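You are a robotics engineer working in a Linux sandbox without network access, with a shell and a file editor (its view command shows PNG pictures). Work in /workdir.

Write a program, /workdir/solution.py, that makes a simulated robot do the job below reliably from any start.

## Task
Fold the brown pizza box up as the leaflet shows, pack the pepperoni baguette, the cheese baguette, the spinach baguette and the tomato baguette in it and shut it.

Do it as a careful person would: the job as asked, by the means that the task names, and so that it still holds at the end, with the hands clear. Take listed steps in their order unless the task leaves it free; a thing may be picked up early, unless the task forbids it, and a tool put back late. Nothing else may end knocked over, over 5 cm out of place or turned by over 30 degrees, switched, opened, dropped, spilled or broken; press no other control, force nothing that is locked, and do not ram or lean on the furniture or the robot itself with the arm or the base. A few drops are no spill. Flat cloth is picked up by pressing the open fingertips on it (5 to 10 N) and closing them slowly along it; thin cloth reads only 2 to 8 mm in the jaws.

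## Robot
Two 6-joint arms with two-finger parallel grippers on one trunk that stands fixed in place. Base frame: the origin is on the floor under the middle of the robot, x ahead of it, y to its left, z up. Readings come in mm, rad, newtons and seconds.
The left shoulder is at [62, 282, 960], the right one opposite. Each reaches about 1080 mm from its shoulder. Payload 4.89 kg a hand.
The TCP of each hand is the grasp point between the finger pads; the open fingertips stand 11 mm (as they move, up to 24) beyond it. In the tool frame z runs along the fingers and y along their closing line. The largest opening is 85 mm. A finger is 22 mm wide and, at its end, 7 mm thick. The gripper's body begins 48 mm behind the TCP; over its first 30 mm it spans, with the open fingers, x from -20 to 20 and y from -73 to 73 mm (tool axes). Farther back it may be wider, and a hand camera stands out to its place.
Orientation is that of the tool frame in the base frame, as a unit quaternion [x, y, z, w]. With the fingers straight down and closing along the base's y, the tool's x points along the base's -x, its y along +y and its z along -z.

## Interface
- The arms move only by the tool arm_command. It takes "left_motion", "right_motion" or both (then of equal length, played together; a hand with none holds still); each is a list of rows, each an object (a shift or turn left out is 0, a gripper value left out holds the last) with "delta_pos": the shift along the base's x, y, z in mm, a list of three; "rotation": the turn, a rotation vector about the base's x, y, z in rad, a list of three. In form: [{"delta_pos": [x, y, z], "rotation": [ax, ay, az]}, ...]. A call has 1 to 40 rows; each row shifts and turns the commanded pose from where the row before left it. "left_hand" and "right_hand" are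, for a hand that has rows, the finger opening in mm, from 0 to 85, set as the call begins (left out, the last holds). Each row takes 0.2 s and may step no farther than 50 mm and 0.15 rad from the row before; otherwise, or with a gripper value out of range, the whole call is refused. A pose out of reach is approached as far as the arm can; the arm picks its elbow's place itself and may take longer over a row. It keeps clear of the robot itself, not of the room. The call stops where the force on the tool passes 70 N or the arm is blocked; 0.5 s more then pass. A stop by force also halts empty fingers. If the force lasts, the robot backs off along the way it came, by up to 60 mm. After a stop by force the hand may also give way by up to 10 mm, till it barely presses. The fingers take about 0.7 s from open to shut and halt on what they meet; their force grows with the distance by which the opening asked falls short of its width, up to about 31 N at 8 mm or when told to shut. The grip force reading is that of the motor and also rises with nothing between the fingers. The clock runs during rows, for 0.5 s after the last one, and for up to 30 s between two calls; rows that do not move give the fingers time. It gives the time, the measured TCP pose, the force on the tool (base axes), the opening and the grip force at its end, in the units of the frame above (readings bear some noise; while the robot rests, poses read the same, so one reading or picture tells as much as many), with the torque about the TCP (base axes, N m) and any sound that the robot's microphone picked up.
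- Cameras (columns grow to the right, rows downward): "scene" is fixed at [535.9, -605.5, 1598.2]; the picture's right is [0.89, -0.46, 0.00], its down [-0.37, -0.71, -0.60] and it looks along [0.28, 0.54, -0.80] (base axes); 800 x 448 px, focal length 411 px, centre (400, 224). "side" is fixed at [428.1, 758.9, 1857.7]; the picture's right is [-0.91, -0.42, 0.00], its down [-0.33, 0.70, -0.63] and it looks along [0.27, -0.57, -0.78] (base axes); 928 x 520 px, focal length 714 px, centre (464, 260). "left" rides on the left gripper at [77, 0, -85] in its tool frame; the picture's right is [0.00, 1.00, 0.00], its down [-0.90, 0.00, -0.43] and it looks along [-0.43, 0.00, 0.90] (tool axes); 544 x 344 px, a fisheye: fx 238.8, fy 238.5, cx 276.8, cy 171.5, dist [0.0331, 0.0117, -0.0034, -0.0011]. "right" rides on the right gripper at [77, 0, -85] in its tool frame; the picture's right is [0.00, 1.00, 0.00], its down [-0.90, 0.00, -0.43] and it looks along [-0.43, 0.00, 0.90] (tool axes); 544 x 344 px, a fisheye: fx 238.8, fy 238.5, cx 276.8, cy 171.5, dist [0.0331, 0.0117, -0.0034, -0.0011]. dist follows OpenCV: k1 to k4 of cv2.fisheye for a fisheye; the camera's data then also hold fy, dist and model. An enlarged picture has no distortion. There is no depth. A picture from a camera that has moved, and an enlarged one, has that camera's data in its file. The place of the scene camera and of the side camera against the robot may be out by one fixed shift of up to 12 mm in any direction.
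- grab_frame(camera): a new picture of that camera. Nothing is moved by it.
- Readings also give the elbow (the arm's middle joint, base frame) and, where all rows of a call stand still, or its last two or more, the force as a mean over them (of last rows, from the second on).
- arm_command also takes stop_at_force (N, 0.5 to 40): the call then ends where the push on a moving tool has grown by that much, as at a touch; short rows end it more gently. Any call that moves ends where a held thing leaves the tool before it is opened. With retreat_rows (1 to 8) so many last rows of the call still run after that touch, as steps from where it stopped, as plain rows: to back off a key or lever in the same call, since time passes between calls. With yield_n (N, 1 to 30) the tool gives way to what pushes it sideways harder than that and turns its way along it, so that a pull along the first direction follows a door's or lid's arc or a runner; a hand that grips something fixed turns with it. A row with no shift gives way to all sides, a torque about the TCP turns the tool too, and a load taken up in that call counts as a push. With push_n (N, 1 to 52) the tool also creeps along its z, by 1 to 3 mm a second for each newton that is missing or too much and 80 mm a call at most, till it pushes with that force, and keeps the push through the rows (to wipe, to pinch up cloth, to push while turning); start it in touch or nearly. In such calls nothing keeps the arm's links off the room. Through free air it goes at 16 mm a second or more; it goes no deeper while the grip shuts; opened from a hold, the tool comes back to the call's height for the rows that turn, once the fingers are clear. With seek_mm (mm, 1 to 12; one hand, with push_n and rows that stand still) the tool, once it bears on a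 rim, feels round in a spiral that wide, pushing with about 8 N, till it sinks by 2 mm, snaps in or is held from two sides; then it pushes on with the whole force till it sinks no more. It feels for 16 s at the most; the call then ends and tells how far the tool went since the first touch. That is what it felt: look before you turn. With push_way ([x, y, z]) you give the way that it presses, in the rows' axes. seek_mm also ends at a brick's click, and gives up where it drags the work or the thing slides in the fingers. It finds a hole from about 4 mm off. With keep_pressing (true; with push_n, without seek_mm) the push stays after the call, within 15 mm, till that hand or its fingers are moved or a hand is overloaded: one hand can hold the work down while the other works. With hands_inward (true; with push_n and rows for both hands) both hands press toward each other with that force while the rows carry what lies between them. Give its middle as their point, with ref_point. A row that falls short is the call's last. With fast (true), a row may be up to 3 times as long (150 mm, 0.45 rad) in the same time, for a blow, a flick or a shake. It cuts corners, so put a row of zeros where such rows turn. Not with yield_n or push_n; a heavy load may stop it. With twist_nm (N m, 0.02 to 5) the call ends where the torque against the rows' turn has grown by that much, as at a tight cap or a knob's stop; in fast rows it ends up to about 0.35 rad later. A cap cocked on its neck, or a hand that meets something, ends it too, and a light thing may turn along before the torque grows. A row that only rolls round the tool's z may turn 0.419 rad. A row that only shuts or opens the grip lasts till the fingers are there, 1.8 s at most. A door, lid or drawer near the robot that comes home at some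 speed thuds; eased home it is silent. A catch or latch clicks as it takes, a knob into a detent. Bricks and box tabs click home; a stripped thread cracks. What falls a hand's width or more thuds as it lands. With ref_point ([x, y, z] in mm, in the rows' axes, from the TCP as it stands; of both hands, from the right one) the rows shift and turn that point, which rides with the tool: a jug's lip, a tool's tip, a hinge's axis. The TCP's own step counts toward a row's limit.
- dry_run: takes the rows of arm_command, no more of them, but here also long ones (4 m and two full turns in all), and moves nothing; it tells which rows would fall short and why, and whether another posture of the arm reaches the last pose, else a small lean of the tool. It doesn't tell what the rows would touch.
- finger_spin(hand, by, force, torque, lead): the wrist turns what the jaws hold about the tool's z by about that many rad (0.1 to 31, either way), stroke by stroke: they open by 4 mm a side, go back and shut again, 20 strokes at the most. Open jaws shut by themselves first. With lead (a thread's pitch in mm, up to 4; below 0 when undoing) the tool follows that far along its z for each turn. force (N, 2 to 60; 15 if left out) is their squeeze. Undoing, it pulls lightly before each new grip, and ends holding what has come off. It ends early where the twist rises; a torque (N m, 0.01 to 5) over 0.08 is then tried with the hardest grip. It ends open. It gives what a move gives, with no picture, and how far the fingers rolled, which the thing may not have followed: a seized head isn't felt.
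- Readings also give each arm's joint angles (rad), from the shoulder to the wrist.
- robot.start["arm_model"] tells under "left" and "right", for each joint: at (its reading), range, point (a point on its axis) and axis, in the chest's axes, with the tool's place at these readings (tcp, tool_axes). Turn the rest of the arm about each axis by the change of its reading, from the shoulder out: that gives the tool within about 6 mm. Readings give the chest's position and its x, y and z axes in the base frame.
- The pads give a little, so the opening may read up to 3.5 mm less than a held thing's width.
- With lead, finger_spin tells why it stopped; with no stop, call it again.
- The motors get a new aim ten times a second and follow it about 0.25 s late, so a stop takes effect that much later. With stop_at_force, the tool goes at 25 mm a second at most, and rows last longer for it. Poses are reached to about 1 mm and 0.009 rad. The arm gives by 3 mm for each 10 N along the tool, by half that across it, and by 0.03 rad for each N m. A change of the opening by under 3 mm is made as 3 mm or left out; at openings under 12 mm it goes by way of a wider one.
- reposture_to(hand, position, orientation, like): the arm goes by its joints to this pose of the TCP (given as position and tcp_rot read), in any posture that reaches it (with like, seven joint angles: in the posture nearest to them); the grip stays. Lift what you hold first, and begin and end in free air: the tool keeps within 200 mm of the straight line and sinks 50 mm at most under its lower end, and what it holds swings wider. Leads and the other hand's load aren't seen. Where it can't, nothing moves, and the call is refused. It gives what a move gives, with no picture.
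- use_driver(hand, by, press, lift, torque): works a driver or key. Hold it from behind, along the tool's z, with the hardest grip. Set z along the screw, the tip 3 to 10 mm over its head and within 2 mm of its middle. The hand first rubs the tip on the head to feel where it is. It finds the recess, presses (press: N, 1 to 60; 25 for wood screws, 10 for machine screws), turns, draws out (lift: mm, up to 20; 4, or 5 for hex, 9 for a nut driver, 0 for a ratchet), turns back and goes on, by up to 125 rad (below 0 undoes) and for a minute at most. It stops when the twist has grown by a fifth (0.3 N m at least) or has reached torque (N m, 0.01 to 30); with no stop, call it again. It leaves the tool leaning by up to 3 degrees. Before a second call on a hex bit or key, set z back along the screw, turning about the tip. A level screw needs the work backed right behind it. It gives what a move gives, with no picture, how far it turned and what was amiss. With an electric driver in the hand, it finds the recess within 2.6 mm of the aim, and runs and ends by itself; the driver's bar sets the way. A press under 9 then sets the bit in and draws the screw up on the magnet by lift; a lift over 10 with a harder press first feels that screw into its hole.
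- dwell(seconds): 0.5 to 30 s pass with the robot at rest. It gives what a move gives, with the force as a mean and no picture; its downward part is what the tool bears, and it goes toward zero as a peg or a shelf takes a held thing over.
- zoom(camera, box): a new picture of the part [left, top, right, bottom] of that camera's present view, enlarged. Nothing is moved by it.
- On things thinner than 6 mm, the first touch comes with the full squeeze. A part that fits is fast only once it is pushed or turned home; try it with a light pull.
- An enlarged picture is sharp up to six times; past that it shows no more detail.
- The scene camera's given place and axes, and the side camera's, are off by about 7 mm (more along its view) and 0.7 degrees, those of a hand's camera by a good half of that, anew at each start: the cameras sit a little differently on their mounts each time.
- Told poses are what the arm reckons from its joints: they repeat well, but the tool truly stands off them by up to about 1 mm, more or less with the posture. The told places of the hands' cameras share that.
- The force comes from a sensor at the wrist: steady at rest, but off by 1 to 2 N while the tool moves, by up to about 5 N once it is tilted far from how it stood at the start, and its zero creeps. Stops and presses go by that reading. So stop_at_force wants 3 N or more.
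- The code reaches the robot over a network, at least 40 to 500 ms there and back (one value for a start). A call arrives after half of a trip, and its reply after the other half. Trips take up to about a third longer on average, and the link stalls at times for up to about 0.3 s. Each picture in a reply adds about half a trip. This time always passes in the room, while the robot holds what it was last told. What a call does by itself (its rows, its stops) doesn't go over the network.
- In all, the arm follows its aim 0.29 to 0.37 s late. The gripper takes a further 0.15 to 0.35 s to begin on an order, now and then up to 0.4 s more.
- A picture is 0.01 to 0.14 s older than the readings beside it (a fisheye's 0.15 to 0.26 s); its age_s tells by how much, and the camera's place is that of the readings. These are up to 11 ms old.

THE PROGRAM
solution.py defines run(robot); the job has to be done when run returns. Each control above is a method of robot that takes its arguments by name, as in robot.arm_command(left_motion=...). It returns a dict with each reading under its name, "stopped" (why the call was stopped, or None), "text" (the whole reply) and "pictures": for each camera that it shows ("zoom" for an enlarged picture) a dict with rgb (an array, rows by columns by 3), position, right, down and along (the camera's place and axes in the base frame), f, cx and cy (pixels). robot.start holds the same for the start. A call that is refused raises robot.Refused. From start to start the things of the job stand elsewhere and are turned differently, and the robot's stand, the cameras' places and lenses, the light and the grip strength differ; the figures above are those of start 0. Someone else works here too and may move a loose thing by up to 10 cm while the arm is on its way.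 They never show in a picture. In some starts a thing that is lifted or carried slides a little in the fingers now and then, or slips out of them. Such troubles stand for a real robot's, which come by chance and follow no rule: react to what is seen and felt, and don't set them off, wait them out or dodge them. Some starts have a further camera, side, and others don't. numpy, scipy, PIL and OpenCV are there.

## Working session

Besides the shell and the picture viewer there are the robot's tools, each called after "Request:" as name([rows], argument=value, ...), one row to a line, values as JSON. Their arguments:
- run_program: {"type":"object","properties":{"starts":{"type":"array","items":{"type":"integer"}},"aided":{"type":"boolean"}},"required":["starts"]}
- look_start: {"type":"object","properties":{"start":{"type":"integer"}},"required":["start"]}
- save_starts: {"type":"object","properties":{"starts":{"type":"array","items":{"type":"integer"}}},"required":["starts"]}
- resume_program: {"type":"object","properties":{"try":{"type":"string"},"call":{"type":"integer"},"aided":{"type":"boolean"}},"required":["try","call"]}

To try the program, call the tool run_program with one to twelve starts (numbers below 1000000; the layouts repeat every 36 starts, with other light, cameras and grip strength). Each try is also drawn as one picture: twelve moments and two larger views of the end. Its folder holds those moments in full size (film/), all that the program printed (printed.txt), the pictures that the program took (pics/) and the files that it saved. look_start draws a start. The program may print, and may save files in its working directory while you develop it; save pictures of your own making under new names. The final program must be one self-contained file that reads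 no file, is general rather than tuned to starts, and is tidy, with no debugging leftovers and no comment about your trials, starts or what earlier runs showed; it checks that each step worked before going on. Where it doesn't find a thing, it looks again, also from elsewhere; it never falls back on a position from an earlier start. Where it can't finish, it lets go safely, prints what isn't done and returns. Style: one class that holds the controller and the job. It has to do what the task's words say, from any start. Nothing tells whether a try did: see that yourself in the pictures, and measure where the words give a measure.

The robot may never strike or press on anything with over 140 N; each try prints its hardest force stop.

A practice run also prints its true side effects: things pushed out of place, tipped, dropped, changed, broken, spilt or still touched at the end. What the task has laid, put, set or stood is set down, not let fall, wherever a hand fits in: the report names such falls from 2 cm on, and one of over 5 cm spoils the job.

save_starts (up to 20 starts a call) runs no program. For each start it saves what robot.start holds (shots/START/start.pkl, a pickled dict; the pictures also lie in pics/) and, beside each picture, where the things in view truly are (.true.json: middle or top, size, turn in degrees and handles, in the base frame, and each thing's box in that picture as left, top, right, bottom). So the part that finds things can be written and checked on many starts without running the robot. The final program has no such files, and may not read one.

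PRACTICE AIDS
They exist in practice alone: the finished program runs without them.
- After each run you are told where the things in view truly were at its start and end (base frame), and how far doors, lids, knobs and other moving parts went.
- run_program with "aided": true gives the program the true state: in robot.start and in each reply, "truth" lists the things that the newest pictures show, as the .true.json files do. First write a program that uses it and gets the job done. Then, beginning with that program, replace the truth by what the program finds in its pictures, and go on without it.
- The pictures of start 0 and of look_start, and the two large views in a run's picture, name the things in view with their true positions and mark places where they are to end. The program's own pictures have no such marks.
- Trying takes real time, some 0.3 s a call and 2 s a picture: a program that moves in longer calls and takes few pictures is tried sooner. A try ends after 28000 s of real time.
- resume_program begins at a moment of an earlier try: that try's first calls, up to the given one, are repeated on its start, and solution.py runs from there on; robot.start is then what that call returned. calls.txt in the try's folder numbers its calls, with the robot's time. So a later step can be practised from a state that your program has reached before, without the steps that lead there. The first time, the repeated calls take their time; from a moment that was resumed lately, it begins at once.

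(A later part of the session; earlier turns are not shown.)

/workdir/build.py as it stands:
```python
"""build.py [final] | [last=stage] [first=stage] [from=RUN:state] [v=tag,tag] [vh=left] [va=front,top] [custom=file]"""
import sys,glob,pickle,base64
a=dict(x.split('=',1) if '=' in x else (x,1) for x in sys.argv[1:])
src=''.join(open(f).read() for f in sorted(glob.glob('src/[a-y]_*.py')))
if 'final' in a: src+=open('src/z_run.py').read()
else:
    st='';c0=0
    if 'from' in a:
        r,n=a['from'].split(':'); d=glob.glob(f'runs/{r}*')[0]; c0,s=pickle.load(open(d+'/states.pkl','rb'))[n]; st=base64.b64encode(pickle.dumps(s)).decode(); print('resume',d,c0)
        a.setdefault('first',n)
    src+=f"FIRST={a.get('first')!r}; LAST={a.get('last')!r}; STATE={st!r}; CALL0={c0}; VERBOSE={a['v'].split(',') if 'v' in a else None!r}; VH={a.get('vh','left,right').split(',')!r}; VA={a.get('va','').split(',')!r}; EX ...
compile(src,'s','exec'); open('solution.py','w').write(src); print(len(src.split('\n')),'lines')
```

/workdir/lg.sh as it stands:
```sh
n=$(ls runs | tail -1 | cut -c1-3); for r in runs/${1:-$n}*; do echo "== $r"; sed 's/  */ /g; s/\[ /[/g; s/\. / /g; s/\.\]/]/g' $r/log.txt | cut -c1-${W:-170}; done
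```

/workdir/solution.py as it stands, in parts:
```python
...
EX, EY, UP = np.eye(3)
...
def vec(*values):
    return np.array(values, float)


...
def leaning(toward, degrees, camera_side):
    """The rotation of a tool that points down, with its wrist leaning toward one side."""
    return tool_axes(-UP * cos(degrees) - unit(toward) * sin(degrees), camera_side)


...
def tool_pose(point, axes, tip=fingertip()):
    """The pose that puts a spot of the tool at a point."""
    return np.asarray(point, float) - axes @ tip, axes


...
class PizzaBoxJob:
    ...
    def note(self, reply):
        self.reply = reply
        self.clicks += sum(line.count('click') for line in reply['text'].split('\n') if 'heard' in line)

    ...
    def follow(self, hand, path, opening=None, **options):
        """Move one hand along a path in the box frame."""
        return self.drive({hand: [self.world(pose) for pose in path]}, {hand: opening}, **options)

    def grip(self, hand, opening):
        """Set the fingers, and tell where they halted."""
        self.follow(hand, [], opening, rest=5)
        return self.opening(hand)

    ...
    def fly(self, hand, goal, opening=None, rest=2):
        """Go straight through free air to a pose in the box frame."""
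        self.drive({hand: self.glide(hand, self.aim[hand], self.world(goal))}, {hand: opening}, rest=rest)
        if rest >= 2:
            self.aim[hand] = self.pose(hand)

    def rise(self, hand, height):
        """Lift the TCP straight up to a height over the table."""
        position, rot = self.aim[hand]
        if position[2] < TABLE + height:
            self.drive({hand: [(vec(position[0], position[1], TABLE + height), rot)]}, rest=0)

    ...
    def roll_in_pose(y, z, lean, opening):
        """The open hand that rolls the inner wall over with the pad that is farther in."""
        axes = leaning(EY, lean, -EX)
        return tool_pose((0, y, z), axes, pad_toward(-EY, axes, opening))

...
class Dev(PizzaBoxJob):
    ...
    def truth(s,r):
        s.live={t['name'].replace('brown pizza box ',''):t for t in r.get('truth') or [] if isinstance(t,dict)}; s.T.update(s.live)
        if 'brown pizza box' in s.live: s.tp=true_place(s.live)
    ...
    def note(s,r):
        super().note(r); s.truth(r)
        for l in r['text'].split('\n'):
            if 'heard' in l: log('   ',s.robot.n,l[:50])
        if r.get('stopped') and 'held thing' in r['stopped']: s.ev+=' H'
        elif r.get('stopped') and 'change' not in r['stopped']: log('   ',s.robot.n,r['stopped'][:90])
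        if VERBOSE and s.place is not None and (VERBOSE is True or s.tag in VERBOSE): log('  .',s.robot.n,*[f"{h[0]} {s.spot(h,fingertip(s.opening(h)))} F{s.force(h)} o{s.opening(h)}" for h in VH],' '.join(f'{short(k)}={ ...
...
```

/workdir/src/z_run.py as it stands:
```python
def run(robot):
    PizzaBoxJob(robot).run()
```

Request:
resume_program(try="051_start34", call=141, aided=true)

```text
start 34: the program ran to its end; ended at 386 s after 38 calls; force stops 0; side effects: snack box is still touched; snack box front is still touched; snack box inner is still touched; picture: runs/052_start34/film.png
truly, at the start (base frame, mm): brown pizza box middle [806.0, -251.0, 741.0], turned 179.0 degrees; pepperoni baguette middle [1076.0, 172.0, 757.0], turned 113.0 degrees; brown pizza box inside top [806.0, -253.0, 743.0], turned 179.0 degrees; cheese baguette middle [1002.0, 143.0, 757.0], turned 108.0 degrees; spinach baguette middle [927.0, 115.0, 757.0], turned 112.0 degrees; tomato baguette middle [852.0, 87.0, 757.0], turned 110.0 degrees; brown pizza box right side middle [661.0, -249.0, 741.0], turned to 0.0 degrees (shut 90.0, open 0.0); brown pizza box right front ear middle [663.0, -136.0, 741.0], turned to -0.0 degrees (shut 90.0, open 0.0); brown pizza box right back ear middle [659.0, -361.0, 741.0], turned to 0.0 degrees (shut 90.0, open 0.0); brown pizza box front wall middle [808.0, -138.0, 741.0], turned to -0.0 degrees (shut 90.0, open 0.0); brown pizza box wall top middle [809.0, -108.0, 741.0], turned to -0.0 degrees (shut 90.0, open 0.0); brown pizza box right lid wing middle [667.0, -474.0, 741.0], turned to 0.0 degrees (shut 90.0, open 0.0)
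truly, at the end (base frame, mm): brown pizza box middle [711.0, -237.0, 741.0], turned -176.0 degrees; pepperoni baguette middle [1076.0, 172.0, 757.0], turned 113.0 degrees; brown pizza box inside top [711.0, -239.0, 743.0], turned -176.0 degrees; cheese baguette middle [1002.0, 143.0, 757.0], turned 108.0 degrees; spinach baguette middle [927.0, 115.0, 757.0], turned 112.0 degrees; tomato baguette middle [852.0, 87.0, 757.0], turned 110.0 degrees; brown pizza box inner wall middle [706.0, -157.0, 771.0], turned to 108.5 degrees (shut 90.0, open 0.0); brown pizza box front wall middle [705.0, -150.0, 768.0], turned to 90.0 degrees (shut 90.0, open 0.0); brown pizza box wall top middle [705.0, -154.0, 796.0], turned to 71.7 degrees (shut 90.0, open 0.0); brown pizza box back wall middle [718.0, -350.0, 741.0], turned to 0.0 degrees (shut 90.0, open 0.0); brown pizza box right front ear middle [615.0, -160.0, 768.0], turned to 89.6 degrees (shut 90.0, open 0.0); brown pizza box left front ear middle [795.0, -148.0, 768.0], turned to 89.6 degrees (shut 90.0, open 0.0); brown pizza box right back ear middle [626.0, -331.0, 768.0], turned to 79.9 degrees (shut 90.0, open 0.0); brown pizza box left back ear middle [807.0, -319.0, 768.0], turned to 79.2 degrees (shut 90.0, open 0.0); brown pizza box right side middle [592.0, -245.0, 768.0], turned to 89.1 degrees (shut 90.0, open 0.0); brown pizza box left side middle [830.0, -229.0, 768.0], turned to 89.1 degrees (shut 90.0, open 0.0)
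truly, parts that move: brown pizza box right side turns from 90 (shut) to 0 (open) degrees: 0 at the start, 0 to 146.5 on the way, 89.1 at the end; brown pizza box right front ear turns from 90 (shut) to 0 (open) degrees: -0 at the start, -27.9 to 136.1 on the way, 89.6 at the end; brown pizza box right back ear turns from 90 (shut) to 0 (open) degrees: 0 at the start, -27.9 to 136.2 on the way, 79.9 at the end; brown pizza box front wall turns from 90 (shut) to 0 (open) degrees: -0 at the start, -0 to 93.5 on the way, 90 at the end; brown pizza box wall top turns from 90 (shut) to 0 (open) degrees: -0 at the start, -0 to 90.8 on the way, 71.7 at the end; brown pizza box right lid wing turns from 90 (shut) to 0 (open) degrees: 0 at the start, 0 to 0 on the way, 0 at the end; brown pizza box inner wall turns from 90 (shut) to 0 (open) degrees: -0 at the start, -1.2 to 109 on the way, 108.5 at the end; brown pizza box back wall turns from 90 (shut) to 0 (open) degrees: -0 at the start, -0.1 to -0 on the way, 0 at the end
```

```bash
cd /workdir && sh lg.sh
```

```text
== runs/052_start34
  1 l [-0.1 205.3 116.2] F[0.2 -1.3 0.2] o58.5 front=52 top=33 inner=1 [122 100.4]
  2 l [-0.4 205 51.7] F[-0.8 -0.5 -0.1] o58.5 front=52 top=33 inner=1 [122.1 100.3]
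  4 l [0 142.8 71.5] F[-0.3 -0.3 -0.2] o58.5 front=60 top=34 inner=1 [108.3 104.2]
  6 l [-0.2 120 75.3] F[-1 0.6 0.3] o58.5 front=72 top=36 inner=1 [83.6 105.8]
  8 l [0 93.9 71 ] F[-0.1 1.1 1.1] o58.0 front=87 top=40 inner=3 [53.3 98.4]
  10 l [0.4 75.5 63.6] F[-1.5 2.5 5.3] o59.5 front=92 top=48 inner=11 [35.7 83.1]
  12 l [0.6 65.9 51.9] F[-0.5 0.2 8.4] o60.8 front=92 top=46 inner=37 [30 63.3]
  14 l [0.3 66.3 38 ] F[1.7 -1 7.5] o55.2 front=91 top=61 inner=52 [33.7 37.9]
  16 l [-0.2 69.3 25.1] F[0.1 -1.1 4.3] o45.5 front=87 top=80 inner=52 [43.4 24.2]
  18 l [-0.2 74 17 ] F[1.4 -2.2 4 ] o35.2 front=88 top=87 inner=62 [54.5 12.7]
  20 l [-0.5 77.7 13.7] F[0.8 -3.9 2.9] o23.5 front=89 top=91 inner=71 [64.5 6.9]
  22 l [-0.6 79.8 13.5] F[-2.6 -3.2 6.4] o17.2 front=89 top=77 inner=93 [71.1 6.8]
  24 l [-0.4 83.3 13.4] F[-4.4 5.4 7.8] o9.5 front=90 top=71 inner=109 [80.3 6.3]
  26 l [-0.2 83.2 13.4] F[-3.8 4.7 8.1] o9.5 front=90 top=71 inner=109 [80.2 6.3]
  28 l [-0.1 83 13.4] F[-3.6 8.8 3.2] o9.5 front=90 top=71 inner=109 [80.2 6.3]
  30 l [-0 83 13.4] F[-2.5 8.1 8.3] o9.5 front=90 top=71 inner=109 [80.2 6.3]
  32 l [0.1 82.9 13.4] F[-3.7 9.4 13.3] o9.5 front=90 top=71 inner=109 [80.3 6.3]
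  34 l [0.1 83.1 13.4] F[-3.2 4 14.5] o9.5 front=90 top=72 inner=109 [80.3 6.3]
  36 l [0.1 83 13.4] F[-4 4.1 18.2] o9.5 front=90 top=72 inner=109 [80.3 6.3]
  38 l [0.1 83 13.3] F[-4.1 4.1 18.3] o9.5 front=90 top=72 inner=108 [80.3 6.3]
end 261 s-=89 s+=89 e-+=90 e++=90 e--=80 e+-=79 front=90 top=72 inner=108
```

```bash
cd /workdir && cat > c1.py <<'E'
j.tag='x'
j.fly('left', j.roll_in_pose(178, 125, 20, 58), 58)
j.follow('left', [j.roll_in_pose(178, 62, 20, 58)])
j.follow('left', [j.roll_in_pose(*pose, 58) for pose in ((158, 70, 25), (140, 80, 30), (118, 87, 30),(95,90,30),(68,86,30))], step=8, rest=0)
for pose in ((56,74,27,50),(62,62,22,36),(67,52,15,24),(68,43,10,21),(68,40,10,21),(64,30,6,27),(58, 17, 3, 34), (68, 13, 0, 23), (76, 11, 0, 12)):
    j.follow('left', [j.roll_in_pose(*pose)], pose[3], step=6)
j.grip('left',0)
for k in range(2):
    for lean in (6,12, 5,0, -6, 0):
        j.follow('left', [tool_pose((0, 79, 25), leaning(EY, lean, -EX), vec(0, 0, 14))])
    if j.clicks: break
j.grip('left',30); j.rise('left',150)
E
python build.py from=051_start34:lock_front custom=c1.py v=x vh=left va=front,top,inner; python - <<'E'
s=open('/workdir/solution.py').read()
s=s.replace("super().note(r); s.truth(r)","super().note(r); s.truth(r); s.truth(s.robot._r.grab_frame(camera='left')) if VERBOSE and not s.live else 0")
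open('/workdir/solution.py','w').write(s)
E
```

```text
resume runs/051_start34 223
1140 lines
```

Request:
resume_program(try="051_start34", call=141, aided=true)

```text
start 34: the program ran to its end; ended at 396 s after 28 calls; force stops 0; side effects: snack box is still touched; picture: runs/053_start34/film.png
truly, at the start (base frame, mm): brown pizza box middle [806.0, -251.0, 741.0], turned 179.0 degrees; pepperoni baguette middle [1076.0, 172.0, 757.0], turned 113.0 degrees; brown pizza box inside top [806.0, -253.0, 743.0], turned 179.0 degrees; cheese baguette middle [1002.0, 143.0, 757.0], turned 108.0 degrees; spinach baguette middle [927.0, 115.0, 757.0], turned 112.0 degrees; tomato baguette middle [852.0, 87.0, 757.0], turned 110.0 degrees; brown pizza box right side middle [661.0, -249.0, 741.0], turned to 0.0 degrees (shut 90.0, open 0.0); brown pizza box right front ear middle [663.0, -136.0, 741.0], turned to -0.0 degrees (shut 90.0, open 0.0); brown pizza box right back ear middle [659.0, -361.0, 741.0], turned to 0.0 degrees (shut 90.0, open 0.0); brown pizza box front wall middle [808.0, -138.0, 741.0], turned to -0.0 degrees (shut 90.0, open 0.0); brown pizza box wall top middle [809.0, -108.0, 741.0], turned to -0.0 degrees (shut 90.0, open 0.0); brown pizza box right lid wing middle [667.0, -474.0, 741.0], turned to 0.0 degrees (shut 90.0, open 0.0)
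truly, at the end (base frame, mm): brown pizza box middle [712.0, -238.0, 741.0], turned -176.0 degrees; pepperoni baguette middle [1076.0, 172.0, 757.0], turned 113.0 degrees; brown pizza box inside top [712.0, -240.0, 743.0], turned -176.0 degrees; cheese baguette middle [1002.0, 143.0, 757.0], turned 108.0 degrees; spinach baguette middle [927.0, 115.0, 757.0], turned 112.0 degrees; tomato baguette middle [852.0, 87.0, 757.0], turned 110.0 degrees; brown pizza box back wall middle [719.0, -351.0, 741.0], turned to 0.0 degrees (shut 90.0, open 0.0); brown pizza box right back ear middle [627.0, -332.0, 768.0], turned to 79.9 degrees (shut 90.0, open 0.0); brown pizza box wall top middle [706.0, -155.0, 795.0], turned to 80.5 degrees (shut 90.0, open 0.0); brown pizza box left back ear middle [807.0, -321.0, 768.0], turned to 79.2 degrees (shut 90.0, open 0.0); brown pizza box inner wall middle [707.0, -158.0, 770.0], turned to 98.6 degrees (shut 90.0, open 0.0); brown pizza box front wall middle [706.0, -151.0, 768.0], turned to 89.5 degrees (shut 90.0, open 0.0); brown pizza box right side middle [593.0, -245.0, 768.0], turned to 89.3 degrees (shut 90.0, open 0.0); brown pizza box left side middle [831.0, -230.0, 768.0], turned to 89.7 degrees (shut 90.0, open 0.0); brown pizza box right front ear middle [617.0, -160.0, 768.0], turned to 89.6 degrees (shut 90.0, open 0.0); brown pizza box left front ear middle [796.0, -149.0, 768.0], turned to 89.6 degrees (shut 90.0, open 0.0)
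truly, parts that move: brown pizza box right side turns from 90 (shut) to 0 (open) degrees: 0 at the start, 0 to 90.4 on the way, 89.3 at the end; brown pizza box right front ear turns from 90 (shut) to 0 (open) degrees: -0 at the start, -0 to 99.7 on the way, 89.6 at the end; brown pizza box right back ear turns from 90 (shut) to 0 (open) degrees: 0 at the start, 0 to 79.9 on the way, 79.9 at the end; brown pizza box front wall turns from 90 (shut) to 0 (open) degrees: -0 at the start, -0 to 91.8 on the way, 89.5 at the end; brown pizza box wall top turns from 90 (shut) to 0 (open) degrees: -0 at the start, -0 to 98.8 on the way, 80.5 at the end; brown pizza box right lid wing turns from 90 (shut) to 0 (open) degrees: 0 at the start, 0 to 0 on the way, 0 at the end; brown pizza box back wall turns from 90 (shut) to 0 (open) degrees: 0 at the start, 0 to 0.6 on the way, 0 at the end; brown pizza box inner wall turns from 90 (shut) to 0 (open) degrees: 1.4 at the start, 1.4 to 109.9 on the way, 98.6 at the end
```

```bash
cd /workdir && sh lg.sh
```

```text
== runs/053_start34
  1 l [-0.5 205.7 116.4] F[0.7 -0.8 0.5] o58.5 front=52 top=33 inner=1 [122.1 100.3]
  2 l [0.3 205.3 51.2] F[-1.2 0.4 0.9] o58.5 front=52 top=33 inner=1 [122.1 100.3]
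  3 l [0.7 93.2 70.4] F[-0.7 1.7 0.7] o58.0 front=88 top=39 inner=3 [52.1 98.4]
  4 l [0.6 78.2 63.6] F[-0.3 2.3 3.8] o50.8 front=92 top=49 inner=8 [36.7 84.9]
  5 l [0.8 77.5 59 ] F[0.3 -1.6 8.7] o37.5 front=89 top=59 inner=14 [33.4 72.9]
  6 l [1 77.2 52.7] F[-0 -0.9 8.2] o25.2 front=88 top=82 inner=13 [31.6 53.5]
  7 l [1 77.1 48.3] F[-1.1 1.5 3.9] o22.0 front=90 top=97 inner=10 [31.7 39.4]
  8 l [1 77.1 47.2] F[0.3 -1.6 12.1] o22.0 front=90 top=98 inner=12 [32.6 36 ]
  9 l [1 76.7 46 ] F[-0.7 -0.9 15.7] o21.2 front=90 top=99 inner=16 [33.9 32.2]
  10 l [0.6 75.2 32.8] F[0.5 -2.9 9.5] o28.0 front=90 top=99 inner=38 [45.5 16.3]
  11 l [-0 73.6 17.1] F[1.8 -3.2 4.9] o34.8 front=90 top=98 inner=49 [52.8 10.8]
  12 l [-0.1 76.3 14.3] F[1 -7.7 3.5] o24.0 front=89 top=97 inner=62 [62.1 6.9]
  13 l [-0.3 77.7 14.5] F[-0.4 -7.2 7.5] o21.5 front=89 top=88 inner=76 [65.8 6.9]
  14 l [-0.4 78.8 14.3] F[-0.6 -6.4 7.4] o20.0 front=89 top=84 inner=82 [67.4 6.9]
  15 l [-0.2 80.3 14.8] F[-2.4 5.9 2.5] o16.0 front=89 top=74 inner=97 [72.3 6.8]
  16 l [-0 80.3 15 ] F[-2.7 5.8 4.7] o15.2 front=89 top=72 inner=101 [73.6 6.9]
  17 l [-0.1 80.7 14.8] F[-2.4 6.6 4 ] o14.5 front=89 top=72 inner=100 [74 6.8]
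  18 l [0 80.7 14.6] F[-1.8 6.2 2.5] o14.5 front=90 top=71 inner=102 [74.1 6.8]
  19 l [0.7 81 14.5] F[-3.2 9.2 3.1] o16.5 front=91 top=70 inner=104 [74.4 6.7]
  20 l [1 82.4 14.4] F[1 9.3 2.9] o9.5 front=90 top=70 inner=110 [80.2 6.4]
  21 l [1.3 81.6 14.4] F[1.1 3.8 2.1] o11.2 front=90 top=70 inner=109 [79.2 6.6]
  22 l [1.4 79.7 14.3] F[3.2 1.5 1 ] o14.8 front=90 top=70 inner=109 [79.1 6.6]
  23 l [1.1 81.6 13.6] F[1.2 6.2 0.3] o10.8 front=90 top=80 inner=100 [80.3 5.4]
 24 heard: click, click
  24 l [1 82.1 13.3] F[2 7.7 0.9] o9.5 front=90 top=80 inner=100 [80.2 5.3]
  25 l [1.4 82.6 14.7] F[-3.2 13.6 2.3] o11.5 front=90 top=80 inner=100 [80.2 5.3]
  26 l [1.6 81.8 13 ] F[0.9 8.3 1.3] o9.5 front=90 top=80 inner=100 [80.2 5.3]
  27 l [1.8 81.4 14.1] F[-0.1 -0.2 0.7] o30.5 front=90 top=80 inner=99 [79.1 5.4]
  28 l [0.1 79.1 126 ] F[0.3 -0.1 0.6] o30.5 front=90 top=80 inner=99 [79.1 5.4]
end 251 s-=89 s+=90 e-+=90 e++=90 e--=80 e+-=79 front=90 top=80 inner=99
```

```bash
cd /workdir && ls && wc -l src/* && cat src/a_head.py src/b_motion.py
```

```text
build.py
c1.py
dev.py
e1.py
e10.py
e11.py
e12.py
e13.py
e13b.py
e14.py
e15.py
e16.py
e17.py
e18.py
e2.py
e3.py
e4.py
e5.py
e6.py
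e7.py
e8.py
e9.py
ed.py
geo.py
hd9.py
lg.sh
lib0.py
maps.py
mont.py
off.py
pics
rect.py
runs
rv.py
s1.py
sh.sh
shots
solution.py
src
start0
summ.py
t1.py
t2.py
t3.py
t4.py
t5.py
t6.py
t7.py
t8.py
t9.py
v
  149 src/a_head.py
  138 src/b_motion.py
  150 src/c_vision.py
   60 src/d_scene.py
   69 src/e_plan.py
  114 src/f_paths.py
  351 src/g_fold.py
   20 src/y_job.py
    2 src/z_run.py
 1053 total
"""Fold the pizza box as the leaflet shows, pack the four baguettes in it and shut it.

Lengths are in mm and angles in degrees.  The box frame has its origin under the middle of the
box's base, Y toward the front wall and Z up.  A pose is a pair (TCP position, rotation matrix).
"""
import itertools
import re

import cv2
import numpy as np
from scipy.ndimage import distance_transform_edt
from scipy.optimize import least_squares
from scipy.spatial import cKDTree
from scipy.spatial.transform import Rotation

EX, EY, UP = np.eye(3)
HANDS = ('left', 'right')
OTHER = {'left': 'right', 'right': 'left'}
SIDE = {'left': 1, 'right': -1}
TABLE = 740.0
BOARD_TOP = 8.0
GRID = np.stack(np.meshgrid(np.arange(250, 1260, 4.0), np.arange(-850, 700, 4.0), TABLE, indexing='ij'), -1)[:, :, 0]
ROOM_CORNER, ROOM_CELL, ROOM_CELLS = (200, -900, TABLE), 10.0, (125, 170, 60)
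# Balls that cover a hand (middle in the tool frame, radius), and the margin past which more room gains nothing.
HAND_BALLS = (((0, 28, 5), 22), ((0, -28, 5), 22), ((0, 35, -50), 42), ((0, -35, -50), 42), ((77, 0, -85), 30), ((0, 0, -150), 48))
AMPLE = 35

# The blank: parent panel, a point of the crease, the way the panel lies from it, its outline.
CARD = 3.0
PANELS = {
    'base': (None, None, None, [(-119, -86.5), (119, -86.5), (119, 86.5), (-119, 86.5)]),
    'front': ('base', (0, 86.5), (0, 1), [(-120.5, 86.5), (120.5, 86.5), (120.5, 139.5), (-120.5, 139.5)]),
    'top': ('front', (0, 139.5), (0, 1), [(-116.2, 139.5), (116.2, 139.5), (116.2, 146.2), (-116.2, 146.2)]),
    'inner': ('top', (0, 146.2), (0, 1), [(-116.2, 146.2), (116.2, 146.2), (113.3, 196.5), (-113.3, 196.5)]),
    'back': ('base', (0, -86.5), (0, -1), [(-120.5, -86.5), (120.5, -86.5), (120.5, -139.7), (-120.5, -139.7)]),
    'lid': ('back', (0, -139.7), (0, -1), [(-115, -139.7), (115, -139.7), (115, -303), (-115, -303)]),
    'flap': ('lid', (0, -303), (0, -1), [(-110, -303), (110, -303), (99.6, -346), (-99.6, -346)]),
}
for _x in (-1, 1):
    PANELS['side', _x] = ('base', (119 * _x, 0), (_x, 0),
                          [(x * _x, y) for x, y in ((119, -83.3), (172, -83.3), (172, 83.3), (119, 83.3))])
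    PANELS['wing', _x] = ('lid', (114.6 * _x, 0), (_x, 0),
                          [(x * _x, y) for x, y in ((114.6, -145), (130, -151.5), (146, -168), (160, -193.6), (160, -277), (114.6, -295))])
    PANELS['tab', _x] = ('inner', (0, 196.5), (0, 1), [(x * _x, y) for x, y in ((49, 196.5), (84, 196.5), (83, 200), (50, 200))])
    for _y in (-1, 1):
        PANELS['ear', _x, _y] = (('side', _x), (0, 83.2 * _y), (0, _y),
                                 [(x * _x, y * _y) for x, y in ((122.5, 83.2), (170, 83.2), (170, 122), (160, 142.6), (122.5, 142.6))])
LOCKED = {'front': 89.5, 'top': 81, 'inner': 99, ('side', 1): 89, ('side', -1): 89, ('ear', 1, 1): 89, ('ear', -1, 1): 89}


def vec(*values):
    return np.array(values, float)


def unit(v):
    return v / np.linalg.norm(v, axis=-1, keepdims=True)


def cos(degrees):
    return np.cos(np.radians(degrees))


def sin(degrees):
    return np.sin(np.radians(degrees))


def turn(axis, degrees):
    return Rotation.from_rotvec(np.radians(degrees) * np.asarray(axis, float)).as_matrix()


def tool_axes(fingers, camera_side):
    """The rotation of a tool whose fingers point one way and whose camera stands toward the other."""
    z = unit(fingers)
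    x = unit(camera_side - z * (camera_side @ z))
    return np.column_stack([x, np.cross(z, x), z])


def leaning(toward, degrees, camera_side):
    """The rotation of a tool that points down, with its wrist leaning toward one side."""
    return tool_axes(-UP * cos(degrees) - unit(toward) * sin(degrees), camera_side)


def fingertip(opening=0, side=0):
    """In the tool frame: the end of the pad on that side, or the spot between both ends."""
    return vec(0, side * opening / 2, np.interp(opening, (0, 20, 48, 70, 85), (24.5, 24, 21, 16, 11)))


def pad_toward(way, axes, opening):
    """In the tool frame: the end of the pad that stands toward the given way."""
    return fingertip(opening, np.sign(axes[:, 1] @ way))


def tool_pose(point, axes, tip=fingertip()):
    """The pose that puts a spot of the tool at a point."""
    return np.asarray(point, float) - axes @ tip, axes


def shifted(pose, shift):
    return pose[0] + shift, pose[1]


def box_frame(place):
    """Origin and axes of a box that stands at place = (x, y, yaw)."""
    return vec(place[0], place[1], TABLE), turn(UP, place[2])


def panel_frames(folds):
    """For each panel, the rotation and shift that take the flat blank's middle plane into the box frame."""
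    frames = {'base': (np.eye(3), UP * CARD / 2)}
    for name, (parent, crease, way, _) in PANELS.items():
        if parent:
            rot, shift = frames[parent]
            fold, crease = turn((way[1], -way[0], 0), folds.get(name, 0)), vec(*crease, 0)
            frames[name] = rot @ fold, shift + rot @ (crease - fold @ crease)
    return frames


def project(cam, points):
    """Pixels at which a fisheye camera shows the points."""
    d = (points - cam['position']) @ cam['axes']
    r = np.hypot(d[..., 0], d[..., 1]) + 1e-9
    t = np.arctan2(r, d[..., 2])
    bent = t * np.polyval([*cam['dist'][::-1], 1], t * t)
    return cam['centre'] + cam['focal'] * d[..., :2] * (bent / r)[..., None]


def rays(cam, pixels):
    """Unit directions, in the base frame, in which a fisheye camera sees the pixels."""
    flat = (pixels - cam['centre']) / cam['focal']
    bent = t = np.linalg.norm(flat, axis=-1, keepdims=True) + 1e-9
    for _ in range(6):
        t = bent / np.polyval([*cam['dist'][::-1], 1], t * t)
    return np.concatenate([flat / bent * np.sin(t), np.cos(t)], -1) @ cam['axes'].T


def sample(image, cam, points):
    """The image's values where the points show; NaN off the picture."""
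    pixels = project(cam, points).astype(np.float32)
    return cv2.remap(image, pixels[..., 0], pixels[..., 1], cv2.INTER_LINEAR, borderValue=(np.nan,) * 4)


class Unfinished(Exception):
    """A step could not be completed."""


class Blocked(Unfinished):
    """A hand met something hard or could not get to its aim."""


class PizzaBoxJob:
    """The controller of the two arms, and the job."""

    def __init__(self, robot):
        self.robot, self.reply = robot, robot.start
        self.aim = {hand: self.pose(hand) for hand in HANDS}
        self.base = {hand: np.add(robot.start['chest position'], robot.start['arm_model'][hand]['point'][0]) for hand in HANDS}
        self.cast, self.mount = {}, {hand: np.zeros(7) for hand in HANDS}
        self.place, self.folds, self.fixed = None, {}, set()
        self.clicks, self.packed = 0, []
        self.edge, self.board, self.obstacles, self.room = None, None, None, None

    # ------------------------------------------------------------------ moving the arms

    def note(self, reply):
        self.reply = reply
        self.clicks += sum(line.count('click') for line in reply['text'].split('\n') if 'heard' in line)

    def pose(self, hand):
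        return vec(*self.reply[hand + '_position']), Rotation.from_quat(self.reply[hand + '_tcp_rot']).as_matrix()

    def world(self, pose):
        origin, axes = box_frame(self.place)
        return origin + axes @ pose[0], axes @ pose[1]

    def local(self, pose):
        origin, axes = box_frame(self.place)
        return (pose[0] - origin) @ axes, axes.T @ pose[1]

    def spot(self, hand, tip):
        """Where a spot of the tool is, in the box frame."""
        position, axes = self.local(self.pose(hand))
        return position + axes @ tip

    def force(self, hand):
        """The force on the tool, in the box's axes."""
        return vec(*self.reply[hand + '_force']) @ box_frame(self.place)[1]

    def opening(self, hand):
        return self.reply[hand + '_opening']

    def wait(self, seconds):
        self.note(self.robot.dwell(seconds=seconds))

    @staticmethod
    def subdivide(start, path, step):
        """The poses and rows of short steps along a path."""
        track = []
        for position, rot in path:
            shift, swing = position - start[0], Rotation.from_matrix(rot @ start[1].T).as_rotvec()
            count = int(max(np.linalg.norm(shift) / step, np.linalg.norm(swing) / 0.13)) + 1
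            row = {'delta_pos': (shift / count).tolist(), 'rotation': (swing / count).tolist()}
            track += [((start[0] + share * shift, Rotation.from_rotvec(share * swing).as_matrix() @ start[1]), row)
                      for share in np.arange(1, count + 1) / count]
            start = position, rot
        return track

    def drive(self, paths, openings=None, step=40, rest=2, **options):
        """Move the hands together along their paths (base frame); False where a touch ended that as asked."""
        options.update({hand + '_hand': float(width) for hand, width in (openings or {}).items() if width is not None})
        paths = {hand: list(path) or [self.aim[hand]] for hand, path in paths.items()}
        for _ in range(20):
            tracks = {hand: self.subdivide(self.aim[hand], path, step) for hand, path in paths.items()}
            length = max(map(len, tracks.values())) + rest
            for track in tracks.values():
                track += [(track[-1][0], {'delta_pos': [0, 0, 0]})] * (length - len(track))
            self.note(self.robot.arm_command(**{hand + '_motion': [row for _, row in track[:40]] for hand, track in tracks.items()}, **options))
            stopped, done = self.reply['stopped'], min(length, 40)
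            for hand, track in tracks.items():
                strayed = np.linalg.norm(self.pose(hand)[0] - track[done - 1][0][0]) > 20
                self.aim[hand] = self.pose(hand) if stopped or strayed or 'push_n' in options else track[done - 1][0]
                if strayed and not stopped and 'push_n' not in options:
                    raise Blocked(f'the {hand} hand fell short of its aim')
            if stopped and 'held thing' in stopped:
                done = int(re.search(r'row (\d+)', stopped + ' row 1')[1]) - 1
            elif stopped and 'stop_at_force' in options:
                return False
            elif stopped:
                raise Blocked(stopped)
            elif done == length:
                return True
            paths = {hand: [pose for pose, _ in track[done:max(length - rest, done + 1)]] for hand, track in tracks.items()}
        raise Blocked('the hands keep being stopped')

    def follow(self, hand, path, opening=None, **options):
        """Move one hand along a path in the box frame."""
        return self.drive({hand: [self.world(pose) for pose in path]}, {hand: opening}, **options)

    def grip(self, hand, opening):
        """Set the fingers, and tell where they halted."""
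        self.follow(hand, [], opening, rest=5)
        return self.opening(hand)

    def wrist(self, hand, position, fingers):
        """The wrist's centre, the axis that the wrist rolls from, and the normal of the arm's plane."""
        centre = position - 242 * fingers
        out = centre - self.base[hand]
        heading = np.arctan2(out[..., 1], out[..., 0]) + SIDE[hand] * np.arcsin(134 / np.maximum(np.hypot(out[..., 0], out[..., 1]), 135))
        across = np.stack([-np.sin(heading), np.cos(heading), 0 * heading], -1)
        return centre, -unit(np.cross(fingers, across)), across

    def roll(self, hand, position, rot):
        zero = self.wrist(hand, position, rot[..., 2])[1]
        return np.degrees(np.arctan2((np.cross(zero, rot[..., 0]) * rot[..., 2]).sum(-1), (zero * rot[..., 0]).sum(-1)))

    def glide(self, hand, start, goal):
        """A straight path (base frame) on which the wrist rolls the way that its joint allows."""
        rolls = [self.roll(hand, *pose) for pose in (start, goal)]
        swing = abs(rolls[1] - rolls[0]) + np.degrees(np.arccos(np.clip(start[1][:, 2] @ goal[1][:, 2], -1, 1)))
        path = []
        for share in np.linspace(0, 1, int(max(np.linalg.norm(goal[0] - start[0]) / 38, swing / 6.5)) + 2)[1:]:
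            position, fingers = start[0] + share * (goal[0] - start[0]), unit(start[1][:, 2] * (1 - share) + goal[1][:, 2] * share)
            zero = self.wrist(hand, position, fingers)[1]
            path.append((position, tool_axes(fingers, turn(fingers, rolls[0] + share * (rolls[1] - rolls[0])) @ zero)))
        return path

    def fly(self, hand, goal, opening=None, rest=2):
        """Go straight through free air to a pose in the box frame."""
        self.drive({hand: self.glide(hand, self.aim[hand], self.world(goal))}, {hand: opening}, rest=rest)
        if rest >= 2:
            self.aim[hand] = self.pose(hand)

    def rise(self, hand, height):
        """Lift the TCP straight up to a height over the table."""
        position, rot = self.aim[hand]
        if position[2] < TABLE + height:
            self.drive({hand: [(vec(position[0], position[1], TABLE + height), rot)]}, rest=0)

    def park(self, hand, height=250):
        """Take a hand up and out of the other's way."""
        self.rise(hand, height)
        goal = vec(450, 400 if hand == 'left' else -540, 1080), tool_axes(-UP, -EX)
        self.drive({hand: self.glide(hand, self.aim[hand], goal)})

    def look(self, hand):
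        reply = self.robot.grab_frame(camera=hand)
        return self.develop(hand, reply['pictures'][hand])
```

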